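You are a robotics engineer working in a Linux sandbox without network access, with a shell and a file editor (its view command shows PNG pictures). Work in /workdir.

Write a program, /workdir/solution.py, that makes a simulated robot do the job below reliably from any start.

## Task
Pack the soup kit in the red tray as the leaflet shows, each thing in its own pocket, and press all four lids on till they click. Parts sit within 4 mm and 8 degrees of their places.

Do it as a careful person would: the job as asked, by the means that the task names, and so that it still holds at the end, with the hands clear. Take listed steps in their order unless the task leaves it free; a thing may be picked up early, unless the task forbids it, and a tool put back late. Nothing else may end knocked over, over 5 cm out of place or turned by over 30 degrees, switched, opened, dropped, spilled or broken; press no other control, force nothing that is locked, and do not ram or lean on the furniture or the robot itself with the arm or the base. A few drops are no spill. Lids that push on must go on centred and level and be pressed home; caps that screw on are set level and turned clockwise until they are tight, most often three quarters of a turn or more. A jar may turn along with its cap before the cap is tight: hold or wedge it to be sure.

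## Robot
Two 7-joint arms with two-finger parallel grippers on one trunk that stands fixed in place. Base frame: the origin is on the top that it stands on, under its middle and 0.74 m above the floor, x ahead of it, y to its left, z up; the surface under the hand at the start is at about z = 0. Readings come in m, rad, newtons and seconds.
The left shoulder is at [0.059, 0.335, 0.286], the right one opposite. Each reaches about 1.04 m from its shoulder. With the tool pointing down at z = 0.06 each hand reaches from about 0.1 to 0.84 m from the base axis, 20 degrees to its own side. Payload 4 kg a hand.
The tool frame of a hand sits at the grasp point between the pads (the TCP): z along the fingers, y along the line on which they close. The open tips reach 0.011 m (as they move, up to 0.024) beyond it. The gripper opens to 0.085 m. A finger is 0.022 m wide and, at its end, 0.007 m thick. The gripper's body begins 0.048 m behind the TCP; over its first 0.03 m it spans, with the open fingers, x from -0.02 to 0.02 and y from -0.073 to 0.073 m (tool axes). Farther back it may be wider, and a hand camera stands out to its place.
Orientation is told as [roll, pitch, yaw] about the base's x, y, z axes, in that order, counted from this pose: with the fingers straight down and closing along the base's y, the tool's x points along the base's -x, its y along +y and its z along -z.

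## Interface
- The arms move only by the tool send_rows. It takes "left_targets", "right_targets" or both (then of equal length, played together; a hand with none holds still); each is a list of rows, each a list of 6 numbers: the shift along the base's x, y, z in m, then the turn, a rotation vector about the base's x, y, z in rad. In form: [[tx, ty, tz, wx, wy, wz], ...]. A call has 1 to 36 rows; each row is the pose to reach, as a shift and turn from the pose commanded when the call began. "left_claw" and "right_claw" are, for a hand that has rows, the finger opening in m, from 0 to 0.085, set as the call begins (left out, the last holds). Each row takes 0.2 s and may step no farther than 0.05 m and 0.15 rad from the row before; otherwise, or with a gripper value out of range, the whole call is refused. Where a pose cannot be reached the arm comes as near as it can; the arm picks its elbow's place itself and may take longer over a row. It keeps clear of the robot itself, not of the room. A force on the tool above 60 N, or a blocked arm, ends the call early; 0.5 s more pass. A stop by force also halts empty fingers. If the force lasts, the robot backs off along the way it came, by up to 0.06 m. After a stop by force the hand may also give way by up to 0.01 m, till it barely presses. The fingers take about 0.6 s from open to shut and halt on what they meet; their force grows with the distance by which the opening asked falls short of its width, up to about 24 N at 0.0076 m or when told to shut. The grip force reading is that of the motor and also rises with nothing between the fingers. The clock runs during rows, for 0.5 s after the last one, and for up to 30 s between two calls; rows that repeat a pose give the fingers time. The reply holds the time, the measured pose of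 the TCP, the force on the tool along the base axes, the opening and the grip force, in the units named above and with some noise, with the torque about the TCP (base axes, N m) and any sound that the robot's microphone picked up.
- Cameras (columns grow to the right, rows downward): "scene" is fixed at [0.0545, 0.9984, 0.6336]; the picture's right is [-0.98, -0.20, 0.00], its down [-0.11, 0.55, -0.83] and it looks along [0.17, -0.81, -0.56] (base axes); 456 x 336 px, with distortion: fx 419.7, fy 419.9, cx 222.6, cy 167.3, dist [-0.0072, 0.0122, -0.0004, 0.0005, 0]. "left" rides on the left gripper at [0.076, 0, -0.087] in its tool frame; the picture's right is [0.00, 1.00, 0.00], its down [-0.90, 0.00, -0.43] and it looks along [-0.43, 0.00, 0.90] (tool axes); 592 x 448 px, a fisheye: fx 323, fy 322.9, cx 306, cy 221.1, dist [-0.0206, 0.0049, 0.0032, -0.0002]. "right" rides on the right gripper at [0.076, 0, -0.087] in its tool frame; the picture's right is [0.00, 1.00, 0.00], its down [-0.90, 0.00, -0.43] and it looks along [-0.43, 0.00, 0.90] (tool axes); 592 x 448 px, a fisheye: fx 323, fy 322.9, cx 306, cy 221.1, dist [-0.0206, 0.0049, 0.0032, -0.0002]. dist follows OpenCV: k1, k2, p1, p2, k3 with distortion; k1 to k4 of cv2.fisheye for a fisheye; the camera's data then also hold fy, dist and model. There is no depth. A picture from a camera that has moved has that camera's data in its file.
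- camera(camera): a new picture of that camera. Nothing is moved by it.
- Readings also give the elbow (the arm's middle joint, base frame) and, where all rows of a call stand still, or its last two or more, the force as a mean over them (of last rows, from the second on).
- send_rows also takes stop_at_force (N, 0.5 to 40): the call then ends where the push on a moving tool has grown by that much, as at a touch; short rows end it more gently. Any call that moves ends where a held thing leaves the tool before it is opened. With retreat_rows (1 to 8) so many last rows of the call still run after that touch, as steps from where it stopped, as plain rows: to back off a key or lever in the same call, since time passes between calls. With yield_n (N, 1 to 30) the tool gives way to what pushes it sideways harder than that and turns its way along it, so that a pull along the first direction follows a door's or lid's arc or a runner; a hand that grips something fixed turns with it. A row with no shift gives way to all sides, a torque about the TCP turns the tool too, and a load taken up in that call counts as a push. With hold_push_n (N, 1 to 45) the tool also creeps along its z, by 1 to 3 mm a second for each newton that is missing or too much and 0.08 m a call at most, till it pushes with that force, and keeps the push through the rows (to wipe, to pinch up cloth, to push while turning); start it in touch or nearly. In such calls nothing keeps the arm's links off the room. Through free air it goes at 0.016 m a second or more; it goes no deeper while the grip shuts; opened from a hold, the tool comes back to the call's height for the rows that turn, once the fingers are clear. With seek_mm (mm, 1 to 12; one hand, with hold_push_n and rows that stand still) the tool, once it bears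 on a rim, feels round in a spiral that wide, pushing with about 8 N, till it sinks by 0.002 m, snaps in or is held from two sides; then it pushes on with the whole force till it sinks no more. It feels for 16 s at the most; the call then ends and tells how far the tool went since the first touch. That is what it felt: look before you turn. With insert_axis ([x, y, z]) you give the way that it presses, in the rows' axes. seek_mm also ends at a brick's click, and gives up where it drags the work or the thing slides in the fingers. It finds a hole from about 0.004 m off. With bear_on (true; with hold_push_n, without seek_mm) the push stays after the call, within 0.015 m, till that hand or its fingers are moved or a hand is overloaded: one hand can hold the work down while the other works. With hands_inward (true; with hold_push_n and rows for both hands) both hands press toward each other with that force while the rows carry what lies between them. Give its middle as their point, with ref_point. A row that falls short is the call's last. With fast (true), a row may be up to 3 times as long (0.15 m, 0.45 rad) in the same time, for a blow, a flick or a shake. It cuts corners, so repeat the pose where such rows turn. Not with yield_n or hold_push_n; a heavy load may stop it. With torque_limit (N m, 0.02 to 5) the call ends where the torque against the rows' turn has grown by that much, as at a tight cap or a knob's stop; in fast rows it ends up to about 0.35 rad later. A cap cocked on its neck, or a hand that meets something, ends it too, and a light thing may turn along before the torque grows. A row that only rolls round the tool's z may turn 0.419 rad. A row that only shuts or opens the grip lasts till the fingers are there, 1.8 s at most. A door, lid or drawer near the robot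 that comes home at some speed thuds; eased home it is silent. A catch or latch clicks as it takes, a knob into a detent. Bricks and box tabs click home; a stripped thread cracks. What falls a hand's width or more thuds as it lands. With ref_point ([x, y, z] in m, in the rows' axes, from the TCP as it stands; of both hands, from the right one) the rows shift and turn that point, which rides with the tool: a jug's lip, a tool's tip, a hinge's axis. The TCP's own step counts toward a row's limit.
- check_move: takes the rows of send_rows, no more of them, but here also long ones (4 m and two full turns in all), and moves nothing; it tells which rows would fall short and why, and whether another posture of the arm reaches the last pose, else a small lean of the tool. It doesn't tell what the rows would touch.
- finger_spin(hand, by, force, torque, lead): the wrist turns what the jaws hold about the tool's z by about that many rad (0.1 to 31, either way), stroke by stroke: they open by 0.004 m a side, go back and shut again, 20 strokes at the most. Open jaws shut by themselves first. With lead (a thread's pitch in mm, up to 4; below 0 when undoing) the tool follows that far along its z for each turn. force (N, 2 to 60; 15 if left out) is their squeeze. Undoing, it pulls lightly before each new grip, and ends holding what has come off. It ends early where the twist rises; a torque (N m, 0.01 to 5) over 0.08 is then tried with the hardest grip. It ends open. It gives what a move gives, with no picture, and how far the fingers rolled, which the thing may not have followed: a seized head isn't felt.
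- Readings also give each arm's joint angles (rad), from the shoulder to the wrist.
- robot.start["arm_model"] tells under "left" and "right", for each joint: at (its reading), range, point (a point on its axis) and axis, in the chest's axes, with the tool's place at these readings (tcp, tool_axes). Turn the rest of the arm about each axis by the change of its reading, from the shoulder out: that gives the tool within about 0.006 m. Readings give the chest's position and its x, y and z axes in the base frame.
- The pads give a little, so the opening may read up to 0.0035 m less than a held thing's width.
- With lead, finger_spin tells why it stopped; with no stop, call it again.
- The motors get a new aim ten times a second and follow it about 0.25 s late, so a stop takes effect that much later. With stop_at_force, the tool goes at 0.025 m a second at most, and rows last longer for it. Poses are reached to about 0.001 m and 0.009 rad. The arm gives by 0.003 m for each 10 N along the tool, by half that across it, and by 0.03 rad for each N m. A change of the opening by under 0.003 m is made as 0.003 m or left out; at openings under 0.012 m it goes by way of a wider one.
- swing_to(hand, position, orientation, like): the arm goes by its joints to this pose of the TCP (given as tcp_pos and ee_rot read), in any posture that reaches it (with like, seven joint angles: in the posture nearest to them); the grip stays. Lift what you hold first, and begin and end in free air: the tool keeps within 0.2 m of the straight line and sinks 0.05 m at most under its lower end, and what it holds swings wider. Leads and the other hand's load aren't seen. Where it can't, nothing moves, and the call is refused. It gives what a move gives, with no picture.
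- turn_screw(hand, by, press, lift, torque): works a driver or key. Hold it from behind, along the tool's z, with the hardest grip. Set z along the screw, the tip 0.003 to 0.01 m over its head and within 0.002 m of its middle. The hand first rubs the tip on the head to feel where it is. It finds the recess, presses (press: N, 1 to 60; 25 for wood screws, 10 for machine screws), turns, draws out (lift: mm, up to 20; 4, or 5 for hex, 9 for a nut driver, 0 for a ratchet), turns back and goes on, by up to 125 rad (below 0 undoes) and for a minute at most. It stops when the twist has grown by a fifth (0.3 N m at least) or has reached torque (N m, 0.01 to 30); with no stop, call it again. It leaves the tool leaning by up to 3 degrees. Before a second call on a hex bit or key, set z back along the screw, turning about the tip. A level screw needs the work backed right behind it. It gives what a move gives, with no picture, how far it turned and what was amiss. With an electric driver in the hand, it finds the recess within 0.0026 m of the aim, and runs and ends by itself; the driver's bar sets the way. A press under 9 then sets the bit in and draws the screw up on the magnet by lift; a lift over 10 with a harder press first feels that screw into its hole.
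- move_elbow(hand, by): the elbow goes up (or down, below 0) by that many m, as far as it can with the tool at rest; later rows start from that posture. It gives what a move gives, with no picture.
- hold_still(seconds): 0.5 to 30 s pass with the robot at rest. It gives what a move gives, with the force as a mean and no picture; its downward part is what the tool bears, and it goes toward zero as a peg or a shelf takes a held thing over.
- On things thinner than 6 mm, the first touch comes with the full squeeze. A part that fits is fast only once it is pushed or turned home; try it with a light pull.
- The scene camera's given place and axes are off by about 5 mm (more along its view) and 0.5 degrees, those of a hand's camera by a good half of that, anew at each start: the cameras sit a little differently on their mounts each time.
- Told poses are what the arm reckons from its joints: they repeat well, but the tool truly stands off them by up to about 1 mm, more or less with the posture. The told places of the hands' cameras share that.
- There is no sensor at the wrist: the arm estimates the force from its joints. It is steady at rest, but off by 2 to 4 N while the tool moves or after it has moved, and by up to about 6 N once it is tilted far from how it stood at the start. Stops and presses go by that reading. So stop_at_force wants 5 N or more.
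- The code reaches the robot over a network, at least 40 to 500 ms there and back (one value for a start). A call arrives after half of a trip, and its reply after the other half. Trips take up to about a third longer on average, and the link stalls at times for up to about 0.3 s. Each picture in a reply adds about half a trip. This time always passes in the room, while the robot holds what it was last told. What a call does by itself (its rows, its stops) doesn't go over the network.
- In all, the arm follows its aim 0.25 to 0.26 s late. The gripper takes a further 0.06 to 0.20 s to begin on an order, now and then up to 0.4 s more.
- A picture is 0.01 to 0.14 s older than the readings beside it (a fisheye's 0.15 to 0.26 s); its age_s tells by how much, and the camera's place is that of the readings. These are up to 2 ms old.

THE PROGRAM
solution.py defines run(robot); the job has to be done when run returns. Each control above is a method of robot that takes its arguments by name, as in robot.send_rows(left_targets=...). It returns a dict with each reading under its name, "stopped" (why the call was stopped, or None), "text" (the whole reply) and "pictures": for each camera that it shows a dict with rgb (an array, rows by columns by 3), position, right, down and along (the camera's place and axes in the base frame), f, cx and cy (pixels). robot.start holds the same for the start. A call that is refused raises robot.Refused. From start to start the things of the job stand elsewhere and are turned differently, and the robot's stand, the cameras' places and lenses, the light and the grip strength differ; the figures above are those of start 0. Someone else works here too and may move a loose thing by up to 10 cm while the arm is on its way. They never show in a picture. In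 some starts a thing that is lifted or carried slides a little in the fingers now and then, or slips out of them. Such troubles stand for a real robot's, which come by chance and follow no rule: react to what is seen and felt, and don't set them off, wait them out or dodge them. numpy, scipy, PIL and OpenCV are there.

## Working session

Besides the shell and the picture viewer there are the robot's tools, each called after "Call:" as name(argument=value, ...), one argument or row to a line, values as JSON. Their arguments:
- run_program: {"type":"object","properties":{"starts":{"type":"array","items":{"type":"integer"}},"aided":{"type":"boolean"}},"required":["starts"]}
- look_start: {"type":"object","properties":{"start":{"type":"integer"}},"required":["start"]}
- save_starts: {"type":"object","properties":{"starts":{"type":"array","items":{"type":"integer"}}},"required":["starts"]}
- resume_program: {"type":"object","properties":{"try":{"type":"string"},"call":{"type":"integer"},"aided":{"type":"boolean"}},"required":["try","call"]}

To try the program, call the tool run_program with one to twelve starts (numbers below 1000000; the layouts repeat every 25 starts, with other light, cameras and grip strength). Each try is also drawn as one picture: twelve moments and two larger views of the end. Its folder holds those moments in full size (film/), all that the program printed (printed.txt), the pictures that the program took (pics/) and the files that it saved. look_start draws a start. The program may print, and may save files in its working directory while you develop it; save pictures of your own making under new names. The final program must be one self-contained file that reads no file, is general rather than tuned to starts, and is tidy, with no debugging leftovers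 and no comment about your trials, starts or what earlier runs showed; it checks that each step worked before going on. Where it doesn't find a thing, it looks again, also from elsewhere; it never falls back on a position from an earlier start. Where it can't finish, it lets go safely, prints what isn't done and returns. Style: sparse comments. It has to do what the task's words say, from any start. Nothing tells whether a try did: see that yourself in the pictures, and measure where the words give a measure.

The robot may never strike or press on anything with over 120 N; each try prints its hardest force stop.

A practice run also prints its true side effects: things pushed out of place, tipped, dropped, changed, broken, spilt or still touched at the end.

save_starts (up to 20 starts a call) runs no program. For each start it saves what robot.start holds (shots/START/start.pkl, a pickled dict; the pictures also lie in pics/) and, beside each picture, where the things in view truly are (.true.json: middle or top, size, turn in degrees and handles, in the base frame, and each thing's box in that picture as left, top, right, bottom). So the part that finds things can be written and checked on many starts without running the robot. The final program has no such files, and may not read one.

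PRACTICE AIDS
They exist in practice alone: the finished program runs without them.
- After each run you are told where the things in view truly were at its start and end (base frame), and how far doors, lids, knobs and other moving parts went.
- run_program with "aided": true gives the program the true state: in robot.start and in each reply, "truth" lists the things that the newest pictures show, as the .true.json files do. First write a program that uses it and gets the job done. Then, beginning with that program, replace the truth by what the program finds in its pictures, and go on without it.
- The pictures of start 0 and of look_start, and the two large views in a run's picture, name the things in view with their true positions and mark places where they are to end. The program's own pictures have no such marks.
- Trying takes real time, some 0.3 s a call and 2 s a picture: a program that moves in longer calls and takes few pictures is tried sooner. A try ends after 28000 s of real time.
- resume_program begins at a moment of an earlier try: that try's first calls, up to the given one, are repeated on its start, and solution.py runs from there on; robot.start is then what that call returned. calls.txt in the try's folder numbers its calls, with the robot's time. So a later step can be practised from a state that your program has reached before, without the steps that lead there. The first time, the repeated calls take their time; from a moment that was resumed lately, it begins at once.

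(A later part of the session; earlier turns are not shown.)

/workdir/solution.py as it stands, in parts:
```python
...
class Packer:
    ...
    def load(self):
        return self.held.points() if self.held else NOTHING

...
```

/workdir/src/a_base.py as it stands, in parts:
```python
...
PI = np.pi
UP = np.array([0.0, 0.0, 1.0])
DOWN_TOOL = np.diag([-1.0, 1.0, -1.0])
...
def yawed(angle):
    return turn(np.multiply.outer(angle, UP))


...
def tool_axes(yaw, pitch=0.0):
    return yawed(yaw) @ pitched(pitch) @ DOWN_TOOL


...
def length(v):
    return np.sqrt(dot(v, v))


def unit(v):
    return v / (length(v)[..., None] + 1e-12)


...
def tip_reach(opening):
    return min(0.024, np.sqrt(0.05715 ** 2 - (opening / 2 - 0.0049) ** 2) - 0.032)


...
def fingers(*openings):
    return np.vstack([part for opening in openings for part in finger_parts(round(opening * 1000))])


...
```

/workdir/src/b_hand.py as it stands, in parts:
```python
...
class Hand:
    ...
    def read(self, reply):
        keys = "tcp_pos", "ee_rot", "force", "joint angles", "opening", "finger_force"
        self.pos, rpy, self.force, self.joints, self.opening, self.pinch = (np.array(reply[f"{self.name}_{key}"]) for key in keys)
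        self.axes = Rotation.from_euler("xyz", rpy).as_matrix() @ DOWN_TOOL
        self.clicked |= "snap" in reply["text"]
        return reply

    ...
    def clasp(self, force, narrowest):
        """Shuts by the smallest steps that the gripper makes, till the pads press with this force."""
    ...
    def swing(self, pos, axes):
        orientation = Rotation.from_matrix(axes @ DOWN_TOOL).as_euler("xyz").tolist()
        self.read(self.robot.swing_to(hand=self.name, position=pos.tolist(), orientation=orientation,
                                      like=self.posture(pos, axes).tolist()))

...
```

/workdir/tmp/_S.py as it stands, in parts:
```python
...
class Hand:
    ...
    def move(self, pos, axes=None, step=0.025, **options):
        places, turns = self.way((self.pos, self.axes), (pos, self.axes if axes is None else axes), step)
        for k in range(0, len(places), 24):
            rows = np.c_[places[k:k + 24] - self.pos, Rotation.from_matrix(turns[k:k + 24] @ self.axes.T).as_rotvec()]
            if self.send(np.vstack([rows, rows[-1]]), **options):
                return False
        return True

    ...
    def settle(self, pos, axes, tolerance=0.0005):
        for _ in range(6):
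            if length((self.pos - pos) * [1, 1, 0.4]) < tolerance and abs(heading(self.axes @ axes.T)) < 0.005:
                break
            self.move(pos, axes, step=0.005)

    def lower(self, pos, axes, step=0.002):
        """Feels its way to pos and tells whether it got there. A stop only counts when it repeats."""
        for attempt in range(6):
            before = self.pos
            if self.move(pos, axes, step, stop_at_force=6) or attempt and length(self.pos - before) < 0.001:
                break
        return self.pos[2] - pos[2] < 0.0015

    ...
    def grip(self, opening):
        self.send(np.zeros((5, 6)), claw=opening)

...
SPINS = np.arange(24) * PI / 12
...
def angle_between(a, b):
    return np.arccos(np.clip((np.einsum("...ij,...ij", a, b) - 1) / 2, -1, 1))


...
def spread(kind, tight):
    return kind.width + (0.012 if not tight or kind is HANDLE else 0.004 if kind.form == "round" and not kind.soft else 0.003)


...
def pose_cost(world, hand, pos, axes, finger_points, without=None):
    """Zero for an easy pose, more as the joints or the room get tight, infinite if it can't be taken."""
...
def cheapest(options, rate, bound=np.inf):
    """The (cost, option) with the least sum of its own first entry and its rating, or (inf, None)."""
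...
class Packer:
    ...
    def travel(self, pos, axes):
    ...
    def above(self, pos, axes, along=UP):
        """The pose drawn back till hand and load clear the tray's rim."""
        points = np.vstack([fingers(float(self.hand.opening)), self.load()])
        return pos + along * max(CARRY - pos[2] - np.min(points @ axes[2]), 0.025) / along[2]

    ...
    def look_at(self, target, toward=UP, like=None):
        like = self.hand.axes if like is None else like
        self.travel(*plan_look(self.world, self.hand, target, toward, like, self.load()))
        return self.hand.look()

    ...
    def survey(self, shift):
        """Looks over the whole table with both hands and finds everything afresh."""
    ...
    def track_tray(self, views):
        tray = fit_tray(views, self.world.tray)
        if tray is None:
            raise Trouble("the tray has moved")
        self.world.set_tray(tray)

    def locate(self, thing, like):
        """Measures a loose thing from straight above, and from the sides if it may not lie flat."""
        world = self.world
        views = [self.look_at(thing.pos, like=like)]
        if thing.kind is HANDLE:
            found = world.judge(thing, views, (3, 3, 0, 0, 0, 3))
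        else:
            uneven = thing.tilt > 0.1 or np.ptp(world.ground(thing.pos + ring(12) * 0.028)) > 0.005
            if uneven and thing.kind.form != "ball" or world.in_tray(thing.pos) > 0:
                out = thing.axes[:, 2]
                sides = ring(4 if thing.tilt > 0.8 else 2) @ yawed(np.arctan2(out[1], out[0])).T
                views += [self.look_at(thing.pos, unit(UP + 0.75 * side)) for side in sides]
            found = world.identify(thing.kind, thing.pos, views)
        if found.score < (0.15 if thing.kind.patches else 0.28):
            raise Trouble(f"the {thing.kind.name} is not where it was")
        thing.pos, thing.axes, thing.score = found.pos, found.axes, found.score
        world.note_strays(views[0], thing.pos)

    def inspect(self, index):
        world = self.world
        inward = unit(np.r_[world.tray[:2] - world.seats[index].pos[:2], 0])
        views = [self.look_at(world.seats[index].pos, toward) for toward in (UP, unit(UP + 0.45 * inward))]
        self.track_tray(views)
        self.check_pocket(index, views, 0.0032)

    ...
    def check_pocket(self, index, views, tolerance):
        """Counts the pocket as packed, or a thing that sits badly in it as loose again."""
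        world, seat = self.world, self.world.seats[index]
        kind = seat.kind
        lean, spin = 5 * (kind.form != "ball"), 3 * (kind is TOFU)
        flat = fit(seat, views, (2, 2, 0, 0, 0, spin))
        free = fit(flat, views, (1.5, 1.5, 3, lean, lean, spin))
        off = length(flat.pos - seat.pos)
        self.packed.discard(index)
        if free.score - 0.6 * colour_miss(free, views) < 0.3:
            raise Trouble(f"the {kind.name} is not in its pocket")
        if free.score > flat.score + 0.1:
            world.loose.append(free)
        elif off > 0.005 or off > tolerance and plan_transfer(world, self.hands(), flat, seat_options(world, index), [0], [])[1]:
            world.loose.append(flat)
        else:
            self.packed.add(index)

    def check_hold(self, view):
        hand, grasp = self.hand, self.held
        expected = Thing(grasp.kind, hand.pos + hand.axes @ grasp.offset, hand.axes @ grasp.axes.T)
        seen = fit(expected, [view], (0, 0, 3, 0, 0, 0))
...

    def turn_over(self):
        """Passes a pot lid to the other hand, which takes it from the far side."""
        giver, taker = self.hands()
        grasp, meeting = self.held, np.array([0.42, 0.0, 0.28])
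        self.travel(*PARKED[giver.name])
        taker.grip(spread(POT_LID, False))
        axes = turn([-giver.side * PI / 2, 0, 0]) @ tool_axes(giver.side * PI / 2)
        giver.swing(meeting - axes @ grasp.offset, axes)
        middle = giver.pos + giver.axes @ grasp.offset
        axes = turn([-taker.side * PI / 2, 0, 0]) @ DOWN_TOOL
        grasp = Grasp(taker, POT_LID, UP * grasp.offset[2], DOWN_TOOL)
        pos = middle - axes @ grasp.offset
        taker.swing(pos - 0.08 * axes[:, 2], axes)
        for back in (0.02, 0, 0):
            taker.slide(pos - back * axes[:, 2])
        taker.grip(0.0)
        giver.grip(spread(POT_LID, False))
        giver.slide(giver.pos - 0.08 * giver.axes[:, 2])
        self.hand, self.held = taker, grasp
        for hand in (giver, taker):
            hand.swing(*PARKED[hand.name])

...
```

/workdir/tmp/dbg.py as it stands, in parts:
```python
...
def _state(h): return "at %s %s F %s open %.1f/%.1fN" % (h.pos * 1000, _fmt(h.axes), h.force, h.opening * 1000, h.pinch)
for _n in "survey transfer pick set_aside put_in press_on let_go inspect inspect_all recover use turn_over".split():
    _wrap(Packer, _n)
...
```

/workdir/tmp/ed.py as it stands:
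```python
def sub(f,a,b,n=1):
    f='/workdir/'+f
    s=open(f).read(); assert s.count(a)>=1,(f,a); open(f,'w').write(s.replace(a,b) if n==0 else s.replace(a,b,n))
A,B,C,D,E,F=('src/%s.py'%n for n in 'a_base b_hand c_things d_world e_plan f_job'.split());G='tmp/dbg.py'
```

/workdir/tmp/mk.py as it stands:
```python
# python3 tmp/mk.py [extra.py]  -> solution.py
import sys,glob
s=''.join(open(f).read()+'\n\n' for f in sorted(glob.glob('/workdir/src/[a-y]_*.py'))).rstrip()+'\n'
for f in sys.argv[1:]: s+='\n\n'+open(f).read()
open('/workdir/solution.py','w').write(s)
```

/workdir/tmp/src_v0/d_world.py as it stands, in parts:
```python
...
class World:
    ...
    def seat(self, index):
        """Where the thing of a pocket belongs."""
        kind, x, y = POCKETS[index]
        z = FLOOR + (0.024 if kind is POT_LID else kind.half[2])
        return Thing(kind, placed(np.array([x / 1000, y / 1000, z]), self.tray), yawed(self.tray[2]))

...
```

View /workdir/runs/041_start6/film.png

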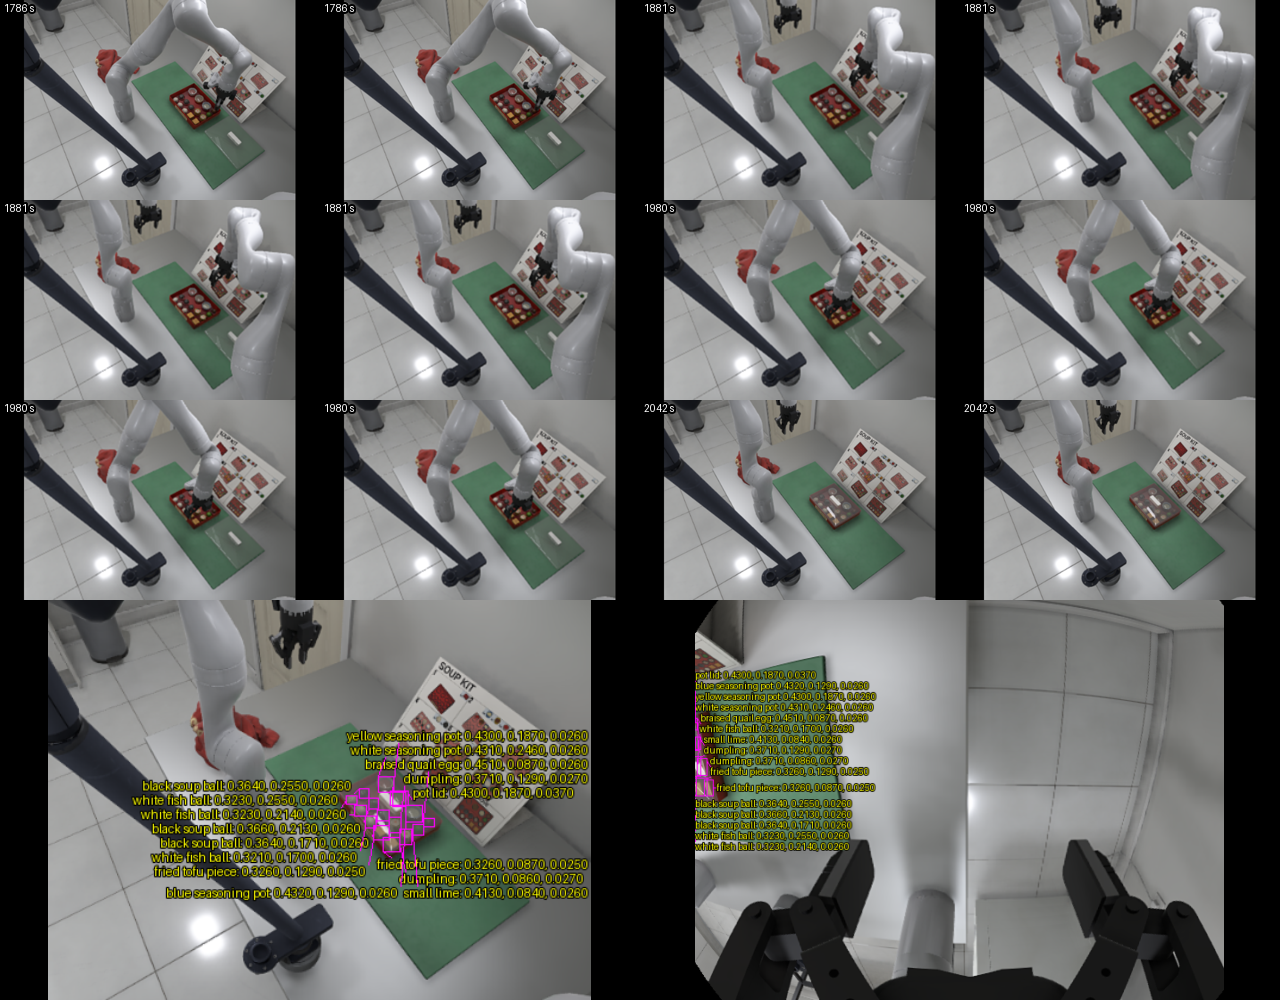

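```bash
cd /workdir/tmp; cat > a.py <<'EOF'
from ed import *
sub(F,'''        world = self.world
        inward = unit(np.r_[world.tray[:2] - world.seats[index].pos[:2], 0])
        views = [self.look_at(world.seats[index].pos, toward) for toward in (UP, unit(UP + 0.45 * inward))]
        self.track_tray(views)
        self.check_pocket(index, views, 0.0032)
''','''        world = self.world
        inward = unit(np.r_[world.tray[:2] - world.seats[index].pos[:2], 0])
        for nudges in range(4):
            views = [self.look_at(world.seats[index].pos, toward) for toward in (UP, unit(UP + 0.45 * inward))]
            self.track_tray(views)
            seen = self.check_pocket(index, views, 0.003)
            if index not in self.packed or seen.kind.form != "ball" or length(seen.pos - world.seats[index].pos) < 0.0028 or nudges == 3:
                break
            self.nudge(seen, world.seats[index])
''')
sub(F,'''        else:
            self.packed.add(index)

''','''        else:
            self.packed.add(index)
        return flat

''')
sub(F,'''    def turn_over(self''','''    def nudge(self, ball, seat):
        """Where the fingers find no room round a ball, their shut tips roll it to the middle of its pocket."""
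        hand, off = self.hand, ball.pos - seat.pos
        top = seat.pos + 0.6 * off + UP * (ball.kind.half[2] + tip_reach(0.0))
        options = [(angle_between(axes, hand.axes), top + 0.002 * UP, axes) for axes in yawed(SPINS) @ DOWN_TOOL]
        pose = cheapest(options, lambda pos, axes: pose_cost(self.world, hand, pos, axes, fingers(0.0), seat))[1]
        if pose:
            hand.grip(0.0)
            hover = self.above(*pose)
            self.travel(hover, pose[1])
            hand.settle(hover, pose[1])
            hand.lower(top - 0.002 * UP, pose[1], 0.0015)
            hand.move(hand.pos - 1.6 * off + 0.0005 * UP, step=0.001)
            hand.move(self.above(hand.pos, hand.axes), step=0.005)
            hand.grip(spread(ball.kind, False))

    def turn_over(self''')
sub(G,"recover use turn_over","recover use turn_over nudge")
EOF
python3 a.py; cat > r2.py <<'EOF'
def _resume(p):
    p.packed.update(range(18))
def _work(p):
    p.survey(np.zeros(3))
    p.inspect(17)
Packer.work=_work
EOF
cd ..;python3 tmp/mk.py tmp/dbg.py tmp/r2.py
```

```text
(no output)
```

Call:
resume_program(
  try="029_start6",
  call=870,
  aided=true,
)

```text
start 6: the program ran to its end; ended at 2095 s after 140 calls; force stops 0; side effects: none; picture: runs/042_start6/film.png
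truly, at the start (base frame, m): black soup ball middle [0.252, 0.386, 0.023], turned 146.0 degrees; black soup ball middle [0.152, 0.345, 0.013], turned 57.0 degrees; black soup ball middle [0.23, 0.482, 0.023], turned -78.0 degrees; white fish ball middle [0.311, 0.334, 0.023], turned -89.0 degrees; white fish ball middle [0.312, 0.407, 0.023], turned -78.0 degrees; white fish ball middle [0.31, 0.479, 0.023], turned -83.0 degrees; fried tofu piece middle [0.391, 0.331, 0.022], turned -115.0 degrees; fried tofu piece middle [0.418, 0.486, 0.022], turned -111.0 degrees; dumpling middle [0.473, 0.33, 0.024], turned -91.0 degrees; dumpling middle [0.419, 0.396, 0.024], turned 16.0 degrees; small lime middle [0.375, 0.54, 0.013], turned 75.0 degrees; braised quail egg middle [0.561, 0.527, 0.012], turned -168.0 degrees; white seasoning pot middle [0.167, 0.421, 0.013], turned -54.0 degrees; yellow seasoning pot middle [0.172, 0.165, 0.013], turned 88.0 degrees; blue seasoning pot middle [0.232, 0.322, 0.023], turned -106.0 degrees; pot lid middle [0.178, -0.025, 0.011], turned 116.0 degrees
truly, at the end (base frame, m): black soup ball middle [0.365, 0.256, 0.026], turned -143.0 degrees; black soup ball middle [0.366, 0.213, 0.026], turned 50.0 degrees; black soup ball middle [0.364, 0.172, 0.026], turned -127.0 degrees; white fish ball middle [0.323, 0.256, 0.026], turned -134.0 degrees; white fish ball middle [0.323, 0.215, 0.026], turned 161.0 degrees; white fish ball middle [0.322, 0.171, 0.026], turned -53.0 degrees; fried tofu piece middle [0.326, 0.087, 0.025], turned -180.0 degrees; fried tofu piece middle [0.326, 0.13, 0.025], turned -90.0 degrees; dumpling middle [0.372, 0.087, 0.027], turned -76.0 degrees; dumpling middle [0.371, 0.13, 0.027], turned -15.0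 degrees; small lime middle [0.414, 0.085, 0.026], turned 60.0 degrees; braised quail egg middle [0.445, 0.089, 0.025], turned -83.0 degrees; white seasoning pot middle [0.431, 0.247, 0.026], turned -68.0 degrees; yellow seasoning pot middle [0.43, 0.188, 0.026], turned 58.0 degrees; blue seasoning pot middle [0.432, 0.13, 0.026], turned -120.0 degrees; pot lid middle [0.43, 0.188, 0.037], turned 76.0 degrees
140 Not done: tray lid
calls 140 t 2094.0 cpu 18
```

```bash
cd /workdir; tail -n +6 runs/042_start6/log.txt | cut -c1-190
```

```text
  90 1982.9   track_tray 383.1 171.2 -0.14 
  90 1982.9   fit in check_pocket <egg [450.3  87.5  24.5] tilt 0 yaw 90 s0.68> moved [2.4 2.5 0. ] colour 0.15  | true braised quail egg [0.7 0.5 1.5]
  90 1982.9   fit in check_pocket <egg [450.3  87.6  24.8] tilt 0 yaw 90 s0.68> moved [-0.   0.1  0.3] colour 0.14  | true braised quail egg [0.7 0.4 1.2]
  90 1982.9   nudge <egg [450.3  87.5  24.5] tilt 0 yaw 90 s0.68> <egg [447.9  85.   24.5] tilt 0 yaw 90 s0.00>
  91 1986.5    grip 0.0 -> at [451.6  78.8  93.1] ax(yaw -60 slant 0) F [-0.8  0.6 -0.1] open 0.0/21.4N 
  95 2003.6    settle err [-0.2 -0.  -0.4] 
  97 2011.1    lower False to [449.3  86.5  58. ] at [450.3  85.   60.8] ax(yaw -15 slant 0) F [-1.6  0.1  5.3] open 0.0/21.7N 
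 100 2017.9    grip 35.2 -> at [445.6  82.6  83. ] ax(yaw -15 slant 0) F [-0.3  0.1 -0.5] open 34.9/0.1N 
 109 2039.0   track_tray 382.9 171.1 -0.15 
 109 2039.0   fit in check_pocket <egg [445.1  87.6  24.5] tilt 0 yaw 90 s0.68> moved [-2.5  2.6  0. ] colour 0.12  | true braised quail egg [-0.1  1.4  0.5]
 109 2039.0   fit in check_pocket <egg [445.1  87.6  24.7] tilt 0 yaw 90 s0.68> moved [-0.   0.   0.2] colour 0.12  | true braised quail egg [-0.1  1.4  0.3]
 109 2039.0   nudge <egg [445.1  87.6  24.5] tilt 0 yaw 90 s0.68> <egg [447.7  84.9  24.5] tilt 0 yaw 90 s0.00>
 110 2042.7    grip 0.0 -> at [450.8  79.   92.2] ax(yaw -60 slant 0) F [-1.3  0.9 -0.1] open 0.0/22.3N 
 112 2045.1    settle err [0.3 0.3 0.4] 
 113 2050.2    lower False to [446.1  86.5  58. ] at [447.   86.2  60.2] ax(yaw -60 slant 0) F [-1.2  1.7  4.4] open 0.0/17.1N 
 116 2057.1    grip 35.2 -> at [450.3  82.   83.2] ax(yaw -60 slant 0) F [-0.1  0.6 -0.6] open 34.9/0.1N 
 124 2065.8   track_tray 383.0 171.2 -0.12 
 124 2065.8   fit in check_pocket <egg [445.   87.9  24.5] tilt 0 yaw 90 s0.69> moved [-2.8  2.8  0. ] colour 0.12  | true braised quail egg [-0.   1.1  0.5]
 124 2065.8   fit in check_pocket <egg [445.   88.1  25.6] tilt 0 yaw 90 s0.69> moved [-0.1  0.2  1.1] colour 0.13  | true braised quail egg [ 0.   0.9 -0.6]
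 124 2065.8   nudge <egg [445.   87.9  24.5] tilt 0 yaw 90 s0.69> <egg [447.8  85.1  24.5] tilt 0 yaw 90 s0.00>
 125 2069.1    grip 0.0 -> at [451.5  79.3  92.6] ax(yaw -60 slant 0) F [-1.   0.7  0. ] open 0.0/22.1N 
 127 2071.7    settle err [ 0.5 -0.1  0.1] 
 129 2078.4    lower False to [446.1  86.8  58. ] at [446.3  86.3  59.9] ax(yaw -60 slant 0) F [-0.9  0.2  4.5] open 0.0/16.7N 
 132 2085.4    grip 35.2 -> at [450.8  82.   83.9] ax(yaw -60 slant 0) F [-0.9 -0.2 -1.5] open 34.9/0.1N 
 140 2094.0   track_tray 383.4 171.1 -0.13 
 140 2094.0   fit in check_pocket <egg [445.2  87.9  24.5] tilt 0 yaw 90 s0.69> moved [-2.9  3.   0. ] colour 0.13  | true braised quail egg [-0.2  1.1  0.5]
 140 2094.0   fit in check_pocket <egg [445.2  88.   24.8] tilt 0 yaw 90 s0.69> moved [-0.   0.1  0.3] colour 0.14  | true braised quail egg [-0.2  1.   0.2]
 140 2094.0  PRINT Not done: tray lid
```

```bash
cd /workdir; python3 - <<'EOF'
import json,glob
for s in range(25):
    for f in glob.glob(f'/workdir/shots/{s}/pics/*scene*.true.json'):
        d=json.load(open(f));d=d if isinstance(d,list) else d.get('things',d)
        print(s,[(o['name'][:7],o['tilt']) for o in d if ('egg' in o['name'] or 'lime' in o['name'] or 'ball' in o['name']) and o['tilt']>1],end='; ')
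for l in open('/workdir/runs/042_start6/views.jsonl'):
    m=json.loads(l)
    if m['n']>85: print(m['n'],[(o['centre'],o['tilt'],o['yaw']) for o in m['truth'] if 'egg' in o['name']])
EOF
cat > tmp/g8.py <<'EOF'
def run(robot):
    hand = Hand(robot, "left")
    L = open("log.txt", "w")
    rng = np.random.default_rng(1)
    hand.swing(np.array([0.40, 0.40, 0.25]), tool_axes(-PI / 2))
    def egg():
        r = hand.read(robot.send_rows(left_targets=np.zeros((3, 6)).tolist()))
        o = [t for t in r["truth"] if "egg" in t["name"]][0]
        return np.array(o["centre"]), o["tilt"]
    home = np.array([0.26, 0.20, 0.022])
    for rep in range(36):
        hand.grip(0.036)
        c, t0 = egg()
        ax = tool_axes(-PI / 2 + rng.uniform(-1.2, 1.2))
        pos = c + UP * 0.019 + np.r_[rng.normal(0, 0.0005, 2), 0]
        hand.move(pos + UP * 0.05, ax); hand.move(pos + UP * 0.01, ax); hand.settle(pos, ax)
        hand.grip(0.0252); hand.clasp(1.5, 0.017); f = hand.pinch; o = hand.opening
        hand.move(pos + UP * 0.06, ax, step=0.01)
        rise = 0.026 if rep % 3 else 0.001
        hand.move(home + UP * 0.079, ax); hand.move(home + UP * (0.025 + rise), ax); hand.settle(home + UP * (0.019 + rise), ax)
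        c1, t1 = egg()
        hand.grip(0.0262)
        hand.move(home + UP * 0.079, ax, step=0.008)
        c2, t2 = egg()
        print("rise %2.0f tilt %3d hand %3d end %3d  open %.1f/%.1fN moved %.1f z %.0f" % (rise * 1000, t0, t1, t2, o * 1000, f, length((c2 - c1)[:2]) * 1000, c2[2] * 1000), file=L, flush=True)
EOF
cat src/a_base.py src/b_hand.py tmp/g8.py > solution.py; python3 - <<'EOF'
import json,glob
for s in (0,4,12,13,14,16,17):
    f=glob.glob(f'/workdir/shots/{s}/pics/*scene*.true.json')[0]
    d=json.load(open(f));d=d if isinstance(d,list) else d.get('things',d)
    import numpy as np
    print(s,[o['centre'] for o in d if 'egg' in o['name']],sorted(round(np.hypot(o['centre'][0]-.26,o['centre'][1]-.2),3) for o in d)[:2])
EOF
```

```text
0 [('small l', 108)]; 1 [('small l', 143), ('braised', 142)]; 2 []; 3 [('small l', 108)]; 4 [('small l', 44)]; 5 []; 6 [('braised', 45)]; 7 [('braised', 45)]; 8 []; 9 [('small l', 76), ('braised', 45)]; 10 [('braised', 142)]; 11 []; 12 []; 13 []; 14 [('braised', 107)]; 15 [('braised', 107)]; 16 []; 17 []; 18 [('black s', 52)]; 19 []; 20 []; 21 [('small l', 108)]; 22 [('braised', 76)]; 23 [('braised', 107)]; 24 []; 87 [([0.451, 0.088, 0.026], 30, -91.0)]
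90 [([0.451, 0.088, 0.026], 30, -91.0)]
103 [([0.445, 0.089, 0.025], 6, -84.0)]
109 [([0.445, 0.089, 0.025], 6, -84.0)]
120 [([0.445, 0.089, 0.025], 0, -83.0)]
124 [([0.445, 0.089, 0.025], 0, -83.0)]
136 [([0.445, 0.089, 0.025], 0, -83.0)]
140 [([0.445, 0.089, 0.025], 0, -83.0)]
0 [[0.47, 0.497, 0.022]] [np.float64(0.012), np.float64(0.106)]
4 [[0.489, 0.485, 0.022]] [np.float64(0.027), np.float64(0.088)]
12 [[0.493, 0.459, 0.022]] [np.float64(0.113), np.float64(0.133)]
13 [[0.415, 0.333, 0.022]] [np.float64(0.021), np.float64(0.061)]
14 [[0.543, 0.519, 0.011]] [np.float64(0.039), np.float64(0.123)]
16 [[0.483, 0.512, 0.022]] [np.float64(0.052), np.float64(0.088)]
17 [[0.488, 0.366, 0.022]] [np.float64(0.053), np.float64(0.065)]
```

```bash
cd /workdir; python3 - <<'EOF'
s=open('tmp/g8.py').read()
s=s.replace("    home = np.array([0.26, 0.20, 0.022])\n","""    T = np.array([t["centre"] for t in robot.camera(camera="scene")["truth"]])
    home = max((np.array([0.25, y, 0.022]) for y in np.arange(0.05, 0.4, 0.01)), key=lambda p: length(T - p).min())
""")
open('tmp/g8.py','w').write(s)
EOF
cat src/a_base.py src/b_hand.py tmp/g8.py > solution.py
```

```text
(no output)
```

Call:
run_program(
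  starts=[12,14],
  aided=true,
)

```text
start 12: the program crashed; ended at 53 s after 34 calls; force stops 0; side effects: none; picture: runs/043_start12/film.png
truly, at the start (base frame, m): black soup ball middle [0.26, 0.339, 0.023], turned -116.0 degrees; black soup ball middle [0.229, 0.407, 0.023], turned -93.0 degrees; black soup ball middle [0.229, 0.482, 0.023], turned -78.0 degrees; white fish ball middle [0.156, 0.423, 0.013], turned 174.0 degrees; white fish ball middle [0.312, 0.408, 0.023], turned -78.0 degrees; white fish ball middle [0.31, 0.479, 0.023], turned -83.0 degrees; fried tofu piece middle [0.391, 0.331, 0.022], turned -115.0 degrees; fried tofu piece middle [0.391, 0.404, 0.022], turned -99.0 degrees; dumpling middle [0.472, 0.33, 0.024], turned -91.0 degrees; dumpling middle [0.449, 0.391, 0.024], turned 10.0 degrees; small lime middle [0.329, 0.535, 0.013], turned 30.0 degrees; braised quail egg middle [0.493, 0.459, 0.022], turned 40.0 degrees; white seasoning pot middle [0.147, 0.293, 0.013], turned -170.0 degrees; yellow seasoning pot middle [0.159, 0.114, 0.013], turned -108.0 degrees; blue seasoning pot middle [0.148, 0.183, 0.013], turned 24.0 degrees; pot lid middle [0.194, 0.029, 0.015], turned 128.0 degrees
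truly, at the end (base frame, m): black soup ball middle [0.26, 0.339, 0.023], turned -116.0 degrees; black soup ball middle [0.229, 0.407, 0.023], turned -93.0 degrees; black soup ball middle [0.229, 0.482, 0.023], turned -78.0 degrees; white fish ball middle [0.156, 0.423, 0.013], turned 174.0 degrees; white fish ball middle [0.312, 0.408, 0.023], turned -78.0 degrees; white fish ball middle [0.31, 0.479, 0.023], turned -83.0 degrees; fried tofu piece middle [0.391, 0.331, 0.022], turned -115.0 degrees; fried tofu piece middle [0.391, 0.404, 0.022], turned -99.0 degrees; dumpling middle [0.472, 0.33, 0.024], turned -91.0 degrees; dumpling middle [0.427, 0.477, 0.024], turned -2.0 degrees; small lime middle [0.329, 0.535, 0.013], turned 30.0 degrees; braised quail egg middle [0.254, 0.228, 0.022], turned 42.0 degrees; white seasoning pot middle [0.147, 0.293, 0.013], turned -170.0 degrees; yellow seasoning pot middle [0.159, 0.114, 0.013], turned -108.0 degrees; blue seasoning pot middle [0.148, 0.183, 0.013], turned 24.0 degrees; pot lid middle [0.194, 0.029, 0.015], turned 128.0 degrees
Traceback (most recent call last):
  File "solution.py", line 433, in run
    hand.move(pos + UP * 0.05, ax); hand.move(pos + UP * 0.01, ax); hand.settle(pos, ax)
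                                                                    ~~~~~~~~~~~^^^^^^^^^
  File "solution.py", line 378, in settle
    self.move(pos, axes, step=0.005)
    ~~~~~~~~~^^^^^^^^^^^^^^^^^^^^^^^
  File "solution.py", line 366, in move
    if self.send(np.vstack([rows, rows[-1]]), **options):
       ~~~~~~~~~^^^^^^^^^^^^^^^^^^^^^^^^^^^^^^^^^^^^^^^^
  File "solution.py", line 357, in send
    stopped = self.read(self.robot.send_rows(**options))["stopped"]
                        ~~~~~~~~~~~~~~~~~~~~^^^^^^^^^^^
Refused: row 1 steps farther than a row can; nothing moved

start 14: the program ran to its end; ended at 1361 s after 1179 calls; force stops 0; side effects: none; picture: runs/043_start14/film.png
truly, at the start (base frame, m): black soup ball middle [0.137, 0.28, 0.013], turned 105.0 degrees; black soup ball middle [0.229, 0.407, 0.023], turned -93.0 degrees; black soup ball middle [0.229, 0.482, 0.023], turned -78.0 degrees; white fish ball middle [0.311, 0.335, 0.023], turned -89.0 degrees; white fish ball middle [0.152, 0.445, 0.013], turned -135.0 degrees; white fish ball middle [0.156, 0.342, 0.013], turned -36.0 degrees; fried tofu piece middle [0.38, 0.339, 0.022], turned 159.0 degrees; fried tofu piece middle [0.391, 0.404, 0.022], turned -99.0 degrees; dumpling middle [0.472, 0.33, 0.024], turned -91.0 degrees; dumpling middle [0.507, 0.424, 0.024], turned 66.0 degrees; small lime middle [0.384, 0.461, 0.023], turned 123.0 degrees; braised quail egg middle [0.543, 0.519, 0.011], turned 76.0 degrees; white seasoning pot middle [0.227, 0.22, 0.023], turned 141.0 degrees; yellow seasoning pot middle [0.221, 0.074, 0.023], turned -74.0 degrees; blue seasoning pot middle [0.138, 0.188, 0.013], turned -91.0 degrees; pot lid middle [0.254, -0.115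, 0.015], turned -96.0 degrees
truly, at the end (base frame, m): black soup ball middle [0.137, 0.28, 0.013], turned 105.0 degrees; black soup ball middle [0.229, 0.407, 0.023], turned -93.0 degrees; black soup ball middle [0.229, 0.482, 0.023], turned -78.0 degrees; white fish ball middle [0.311, 0.335, 0.023], turned -89.0 degrees; white fish ball middle [0.152, 0.445, 0.013], turned -135.0 degrees; white fish ball middle [0.156, 0.342, 0.013], turned -36.0 degrees; fried tofu piece middle [0.38, 0.339, 0.022], turned 159.0 degrees; fried tofu piece middle [0.391, 0.404, 0.022], turned -99.0 degrees; dumpling middle [0.472, 0.33, 0.024], turned -91.0 degrees; dumpling middle [0.507, 0.424, 0.024], turned 66.0 degrees; small lime middle [0.384, 0.461, 0.023], turned 123.0 degrees; braised quail egg middle [0.25, 0.289, 0.021], turned 67.0 degrees; white seasoning pot middle [0.227, 0.22, 0.023], turned 141.0 degrees; yellow seasoning pot middle [0.221, 0.074, 0.023], turned -74.0 degrees; blue seasoning pot middle [0.138, 0.188, 0.013], turned -91.0 degrees; pot lid middle [0.254, -0.115, 0.015], turned -96.0 degrees
```

```bash
cd /workdir; paste runs/043_start12/log.txt runs/043_start14/log.txt
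```

```text
rise  1 tilt   0 hand   1 end   0  open 23.6/1.4N moved 0.0 z 22	rise  1 tilt 107 hand 110 end  76  open 24.8/4.6N moved 8.2 z 21
	rise 26 tilt  76 hand  76 end  76  open 15.8/0.0N moved 0.0 z 21
	rise 26 tilt  76 hand  76 end  76  open 15.8/0.1N moved 0.0 z 21
	rise  1 tilt  76 hand  76 end  76  open 15.5/0.0N moved 0.0 z 21
	rise 26 tilt  76 hand  76 end  76  open 15.5/0.1N moved 0.0 z 21
	rise 26 tilt  76 hand  76 end  76  open 15.5/0.0N moved 0.0 z 21
	rise  1 tilt  76 hand  76 end  76  open 15.5/0.0N moved 0.0 z 21
	rise 26 tilt  76 hand  76 end  76  open 15.5/0.0N moved 0.0 z 21
	rise 26 tilt  76 hand  76 end  76  open 15.5/0.0N moved 0.0 z 21
	rise  1 tilt  76 hand  76 end  76  open 15.5/0.1N moved 0.0 z 21
	rise 26 tilt  76 hand  76 end  76  open 16.9/0.0N moved 0.0 z 21
	rise 26 tilt  76 hand  76 end  76  open 16.9/0.1N moved 0.0 z 21
	rise  1 tilt  76 hand  76 end  76  open 16.9/0.1N moved 0.0 z 21
	rise 26 tilt  76 hand  76 end  76  open 16.9/0.1N moved 0.0 z 21
	rise 26 tilt  76 hand  76 end  76  open 16.6/0.0N moved 0.0 z 21
	rise  1 tilt  76 hand  76 end  76  open 16.6/0.1N moved 0.0 z 21
	rise 26 tilt  76 hand  76 end  76  open 16.6/0.0N moved 0.0 z 21
	rise 26 tilt  76 hand  76 end  76  open 16.6/0.0N moved 0.0 z 21
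	rise  1 tilt  76 hand  76 end  76  open 16.6/0.0N moved 0.0 z 21
	rise 26 tilt  76 hand  76 end  76  open 16.6/0.0N moved 0.0 z 21
	rise 26 tilt  76 hand  76 end  76  open 16.6/0.1N moved 0.0 z 21
	rise  1 tilt  76 hand  76 end  76  open 16.6/0.0N moved 0.0 z 21
	rise 26 tilt  76 hand  76 end  76  open 16.6/0.1N moved 0.0 z 21
	rise 26 tilt  76 hand  76 end  76  open 16.6/0.0N moved 0.0 z 21
	rise  1 tilt  76 hand  76 end  76  open 16.6/0.0N moved 0.0 z 21
	rise 26 tilt  76 hand  76 end  76  open 16.6/0.1N moved 0.0 z 21
	rise 26 tilt  76 hand  76 end  76  open 16.6/0.0N moved 0.0 z 21
	rise  1 tilt  76 hand  76 end  76  open 16.6/0.1N moved 0.0 z 21
	rise 26 tilt  76 hand  76 end  76  open 16.6/0.1N moved 0.0 z 21
	rise 26 tilt  76 hand  76 end  76  open 16.6/0.1N moved 0.0 z 21
	rise  1 tilt  76 hand  76 end  76  open 16.6/0.1N moved 0.0 z 21
	rise 26 tilt  76 hand  76 end  76  open 15.8/0.1N moved 0.0 z 21
	rise 26 tilt  76 hand  76 end  76  open 15.8/0.1N moved 0.0 z 21
	rise  1 tilt  76 hand  76 end  76  open 15.8/0.1N moved 0.0 z 21
	rise 26 tilt  76 hand  76 end  76  open 15.8/0.1N moved 0.0 z 21
	rise 26 tilt  76 hand  76 end  76  open 15.8/0.2N moved 0.0 z 21
```

View /workdir/runs/043_start14/film.png

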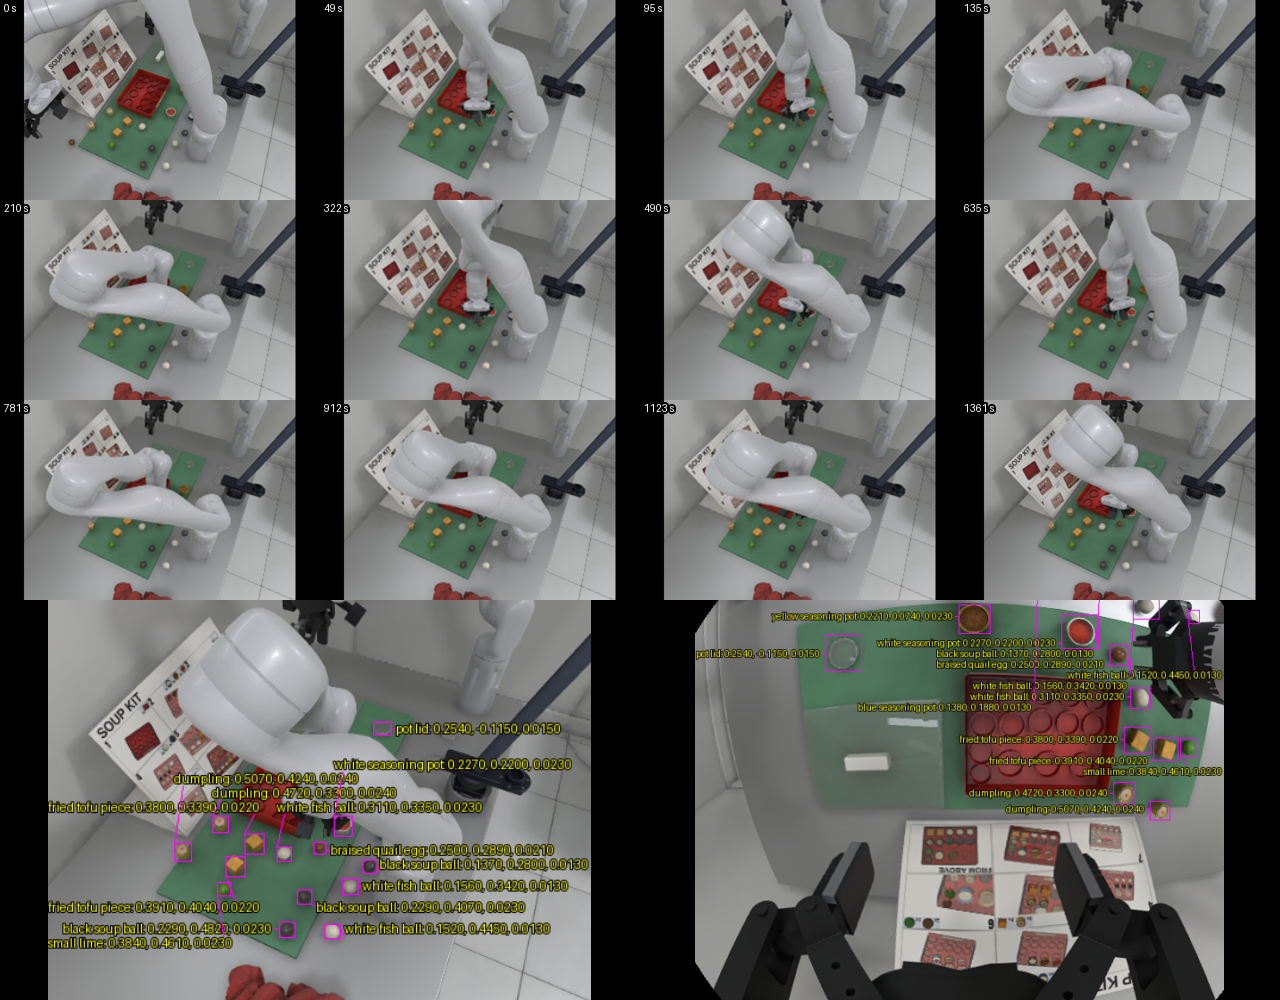

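```bash
cd /workdir; sed -n 20,50p runs/043_start14/calls.txt | tr '\n' ';'; ls runs/043_start14/film
```

```text
20 33.5 s send_rows;21 34.7 s send_rows;22 36.3 s send_rows;23 38.1 s send_rows;24 39.5 s send_rows;25 41.4 s send_rows;26 42.8 s send_rows;27 43.6 s send_rows;28 44.6 s send_rows;29 45.6 s send_rows;30 46.6 s send_rows;31 47.6 s send_rows;32 48.7 s send_rows;33 49.9 s send_rows;34 50.9 s send_rows;35 52.7 s send_rows;36 54.3 s send_rows;37 55.1 s send_rows;38 55.9 s send_rows;39 57.5 s send_rows;40 58.3 s send_rows;41 59.2 s send_rows;42 60.8 s send_rows;43 61.6 s send_rows;44 62.4 s send_rows;45 63.6 s send_rows;46 64.8 s send_rows;47 65.7 s send_rows;48 66.5 s send_rows;49 67.5 s send_rows;50 68.3 s send_rows;00_0s.png
01_49s.png
02_95s.png
03_135s.png
04_210s.png
05_322s.png
06_490s.png
07_635s.png
08_781s.png
09_912s.png
10_1123s.png
11_1361s.png
```

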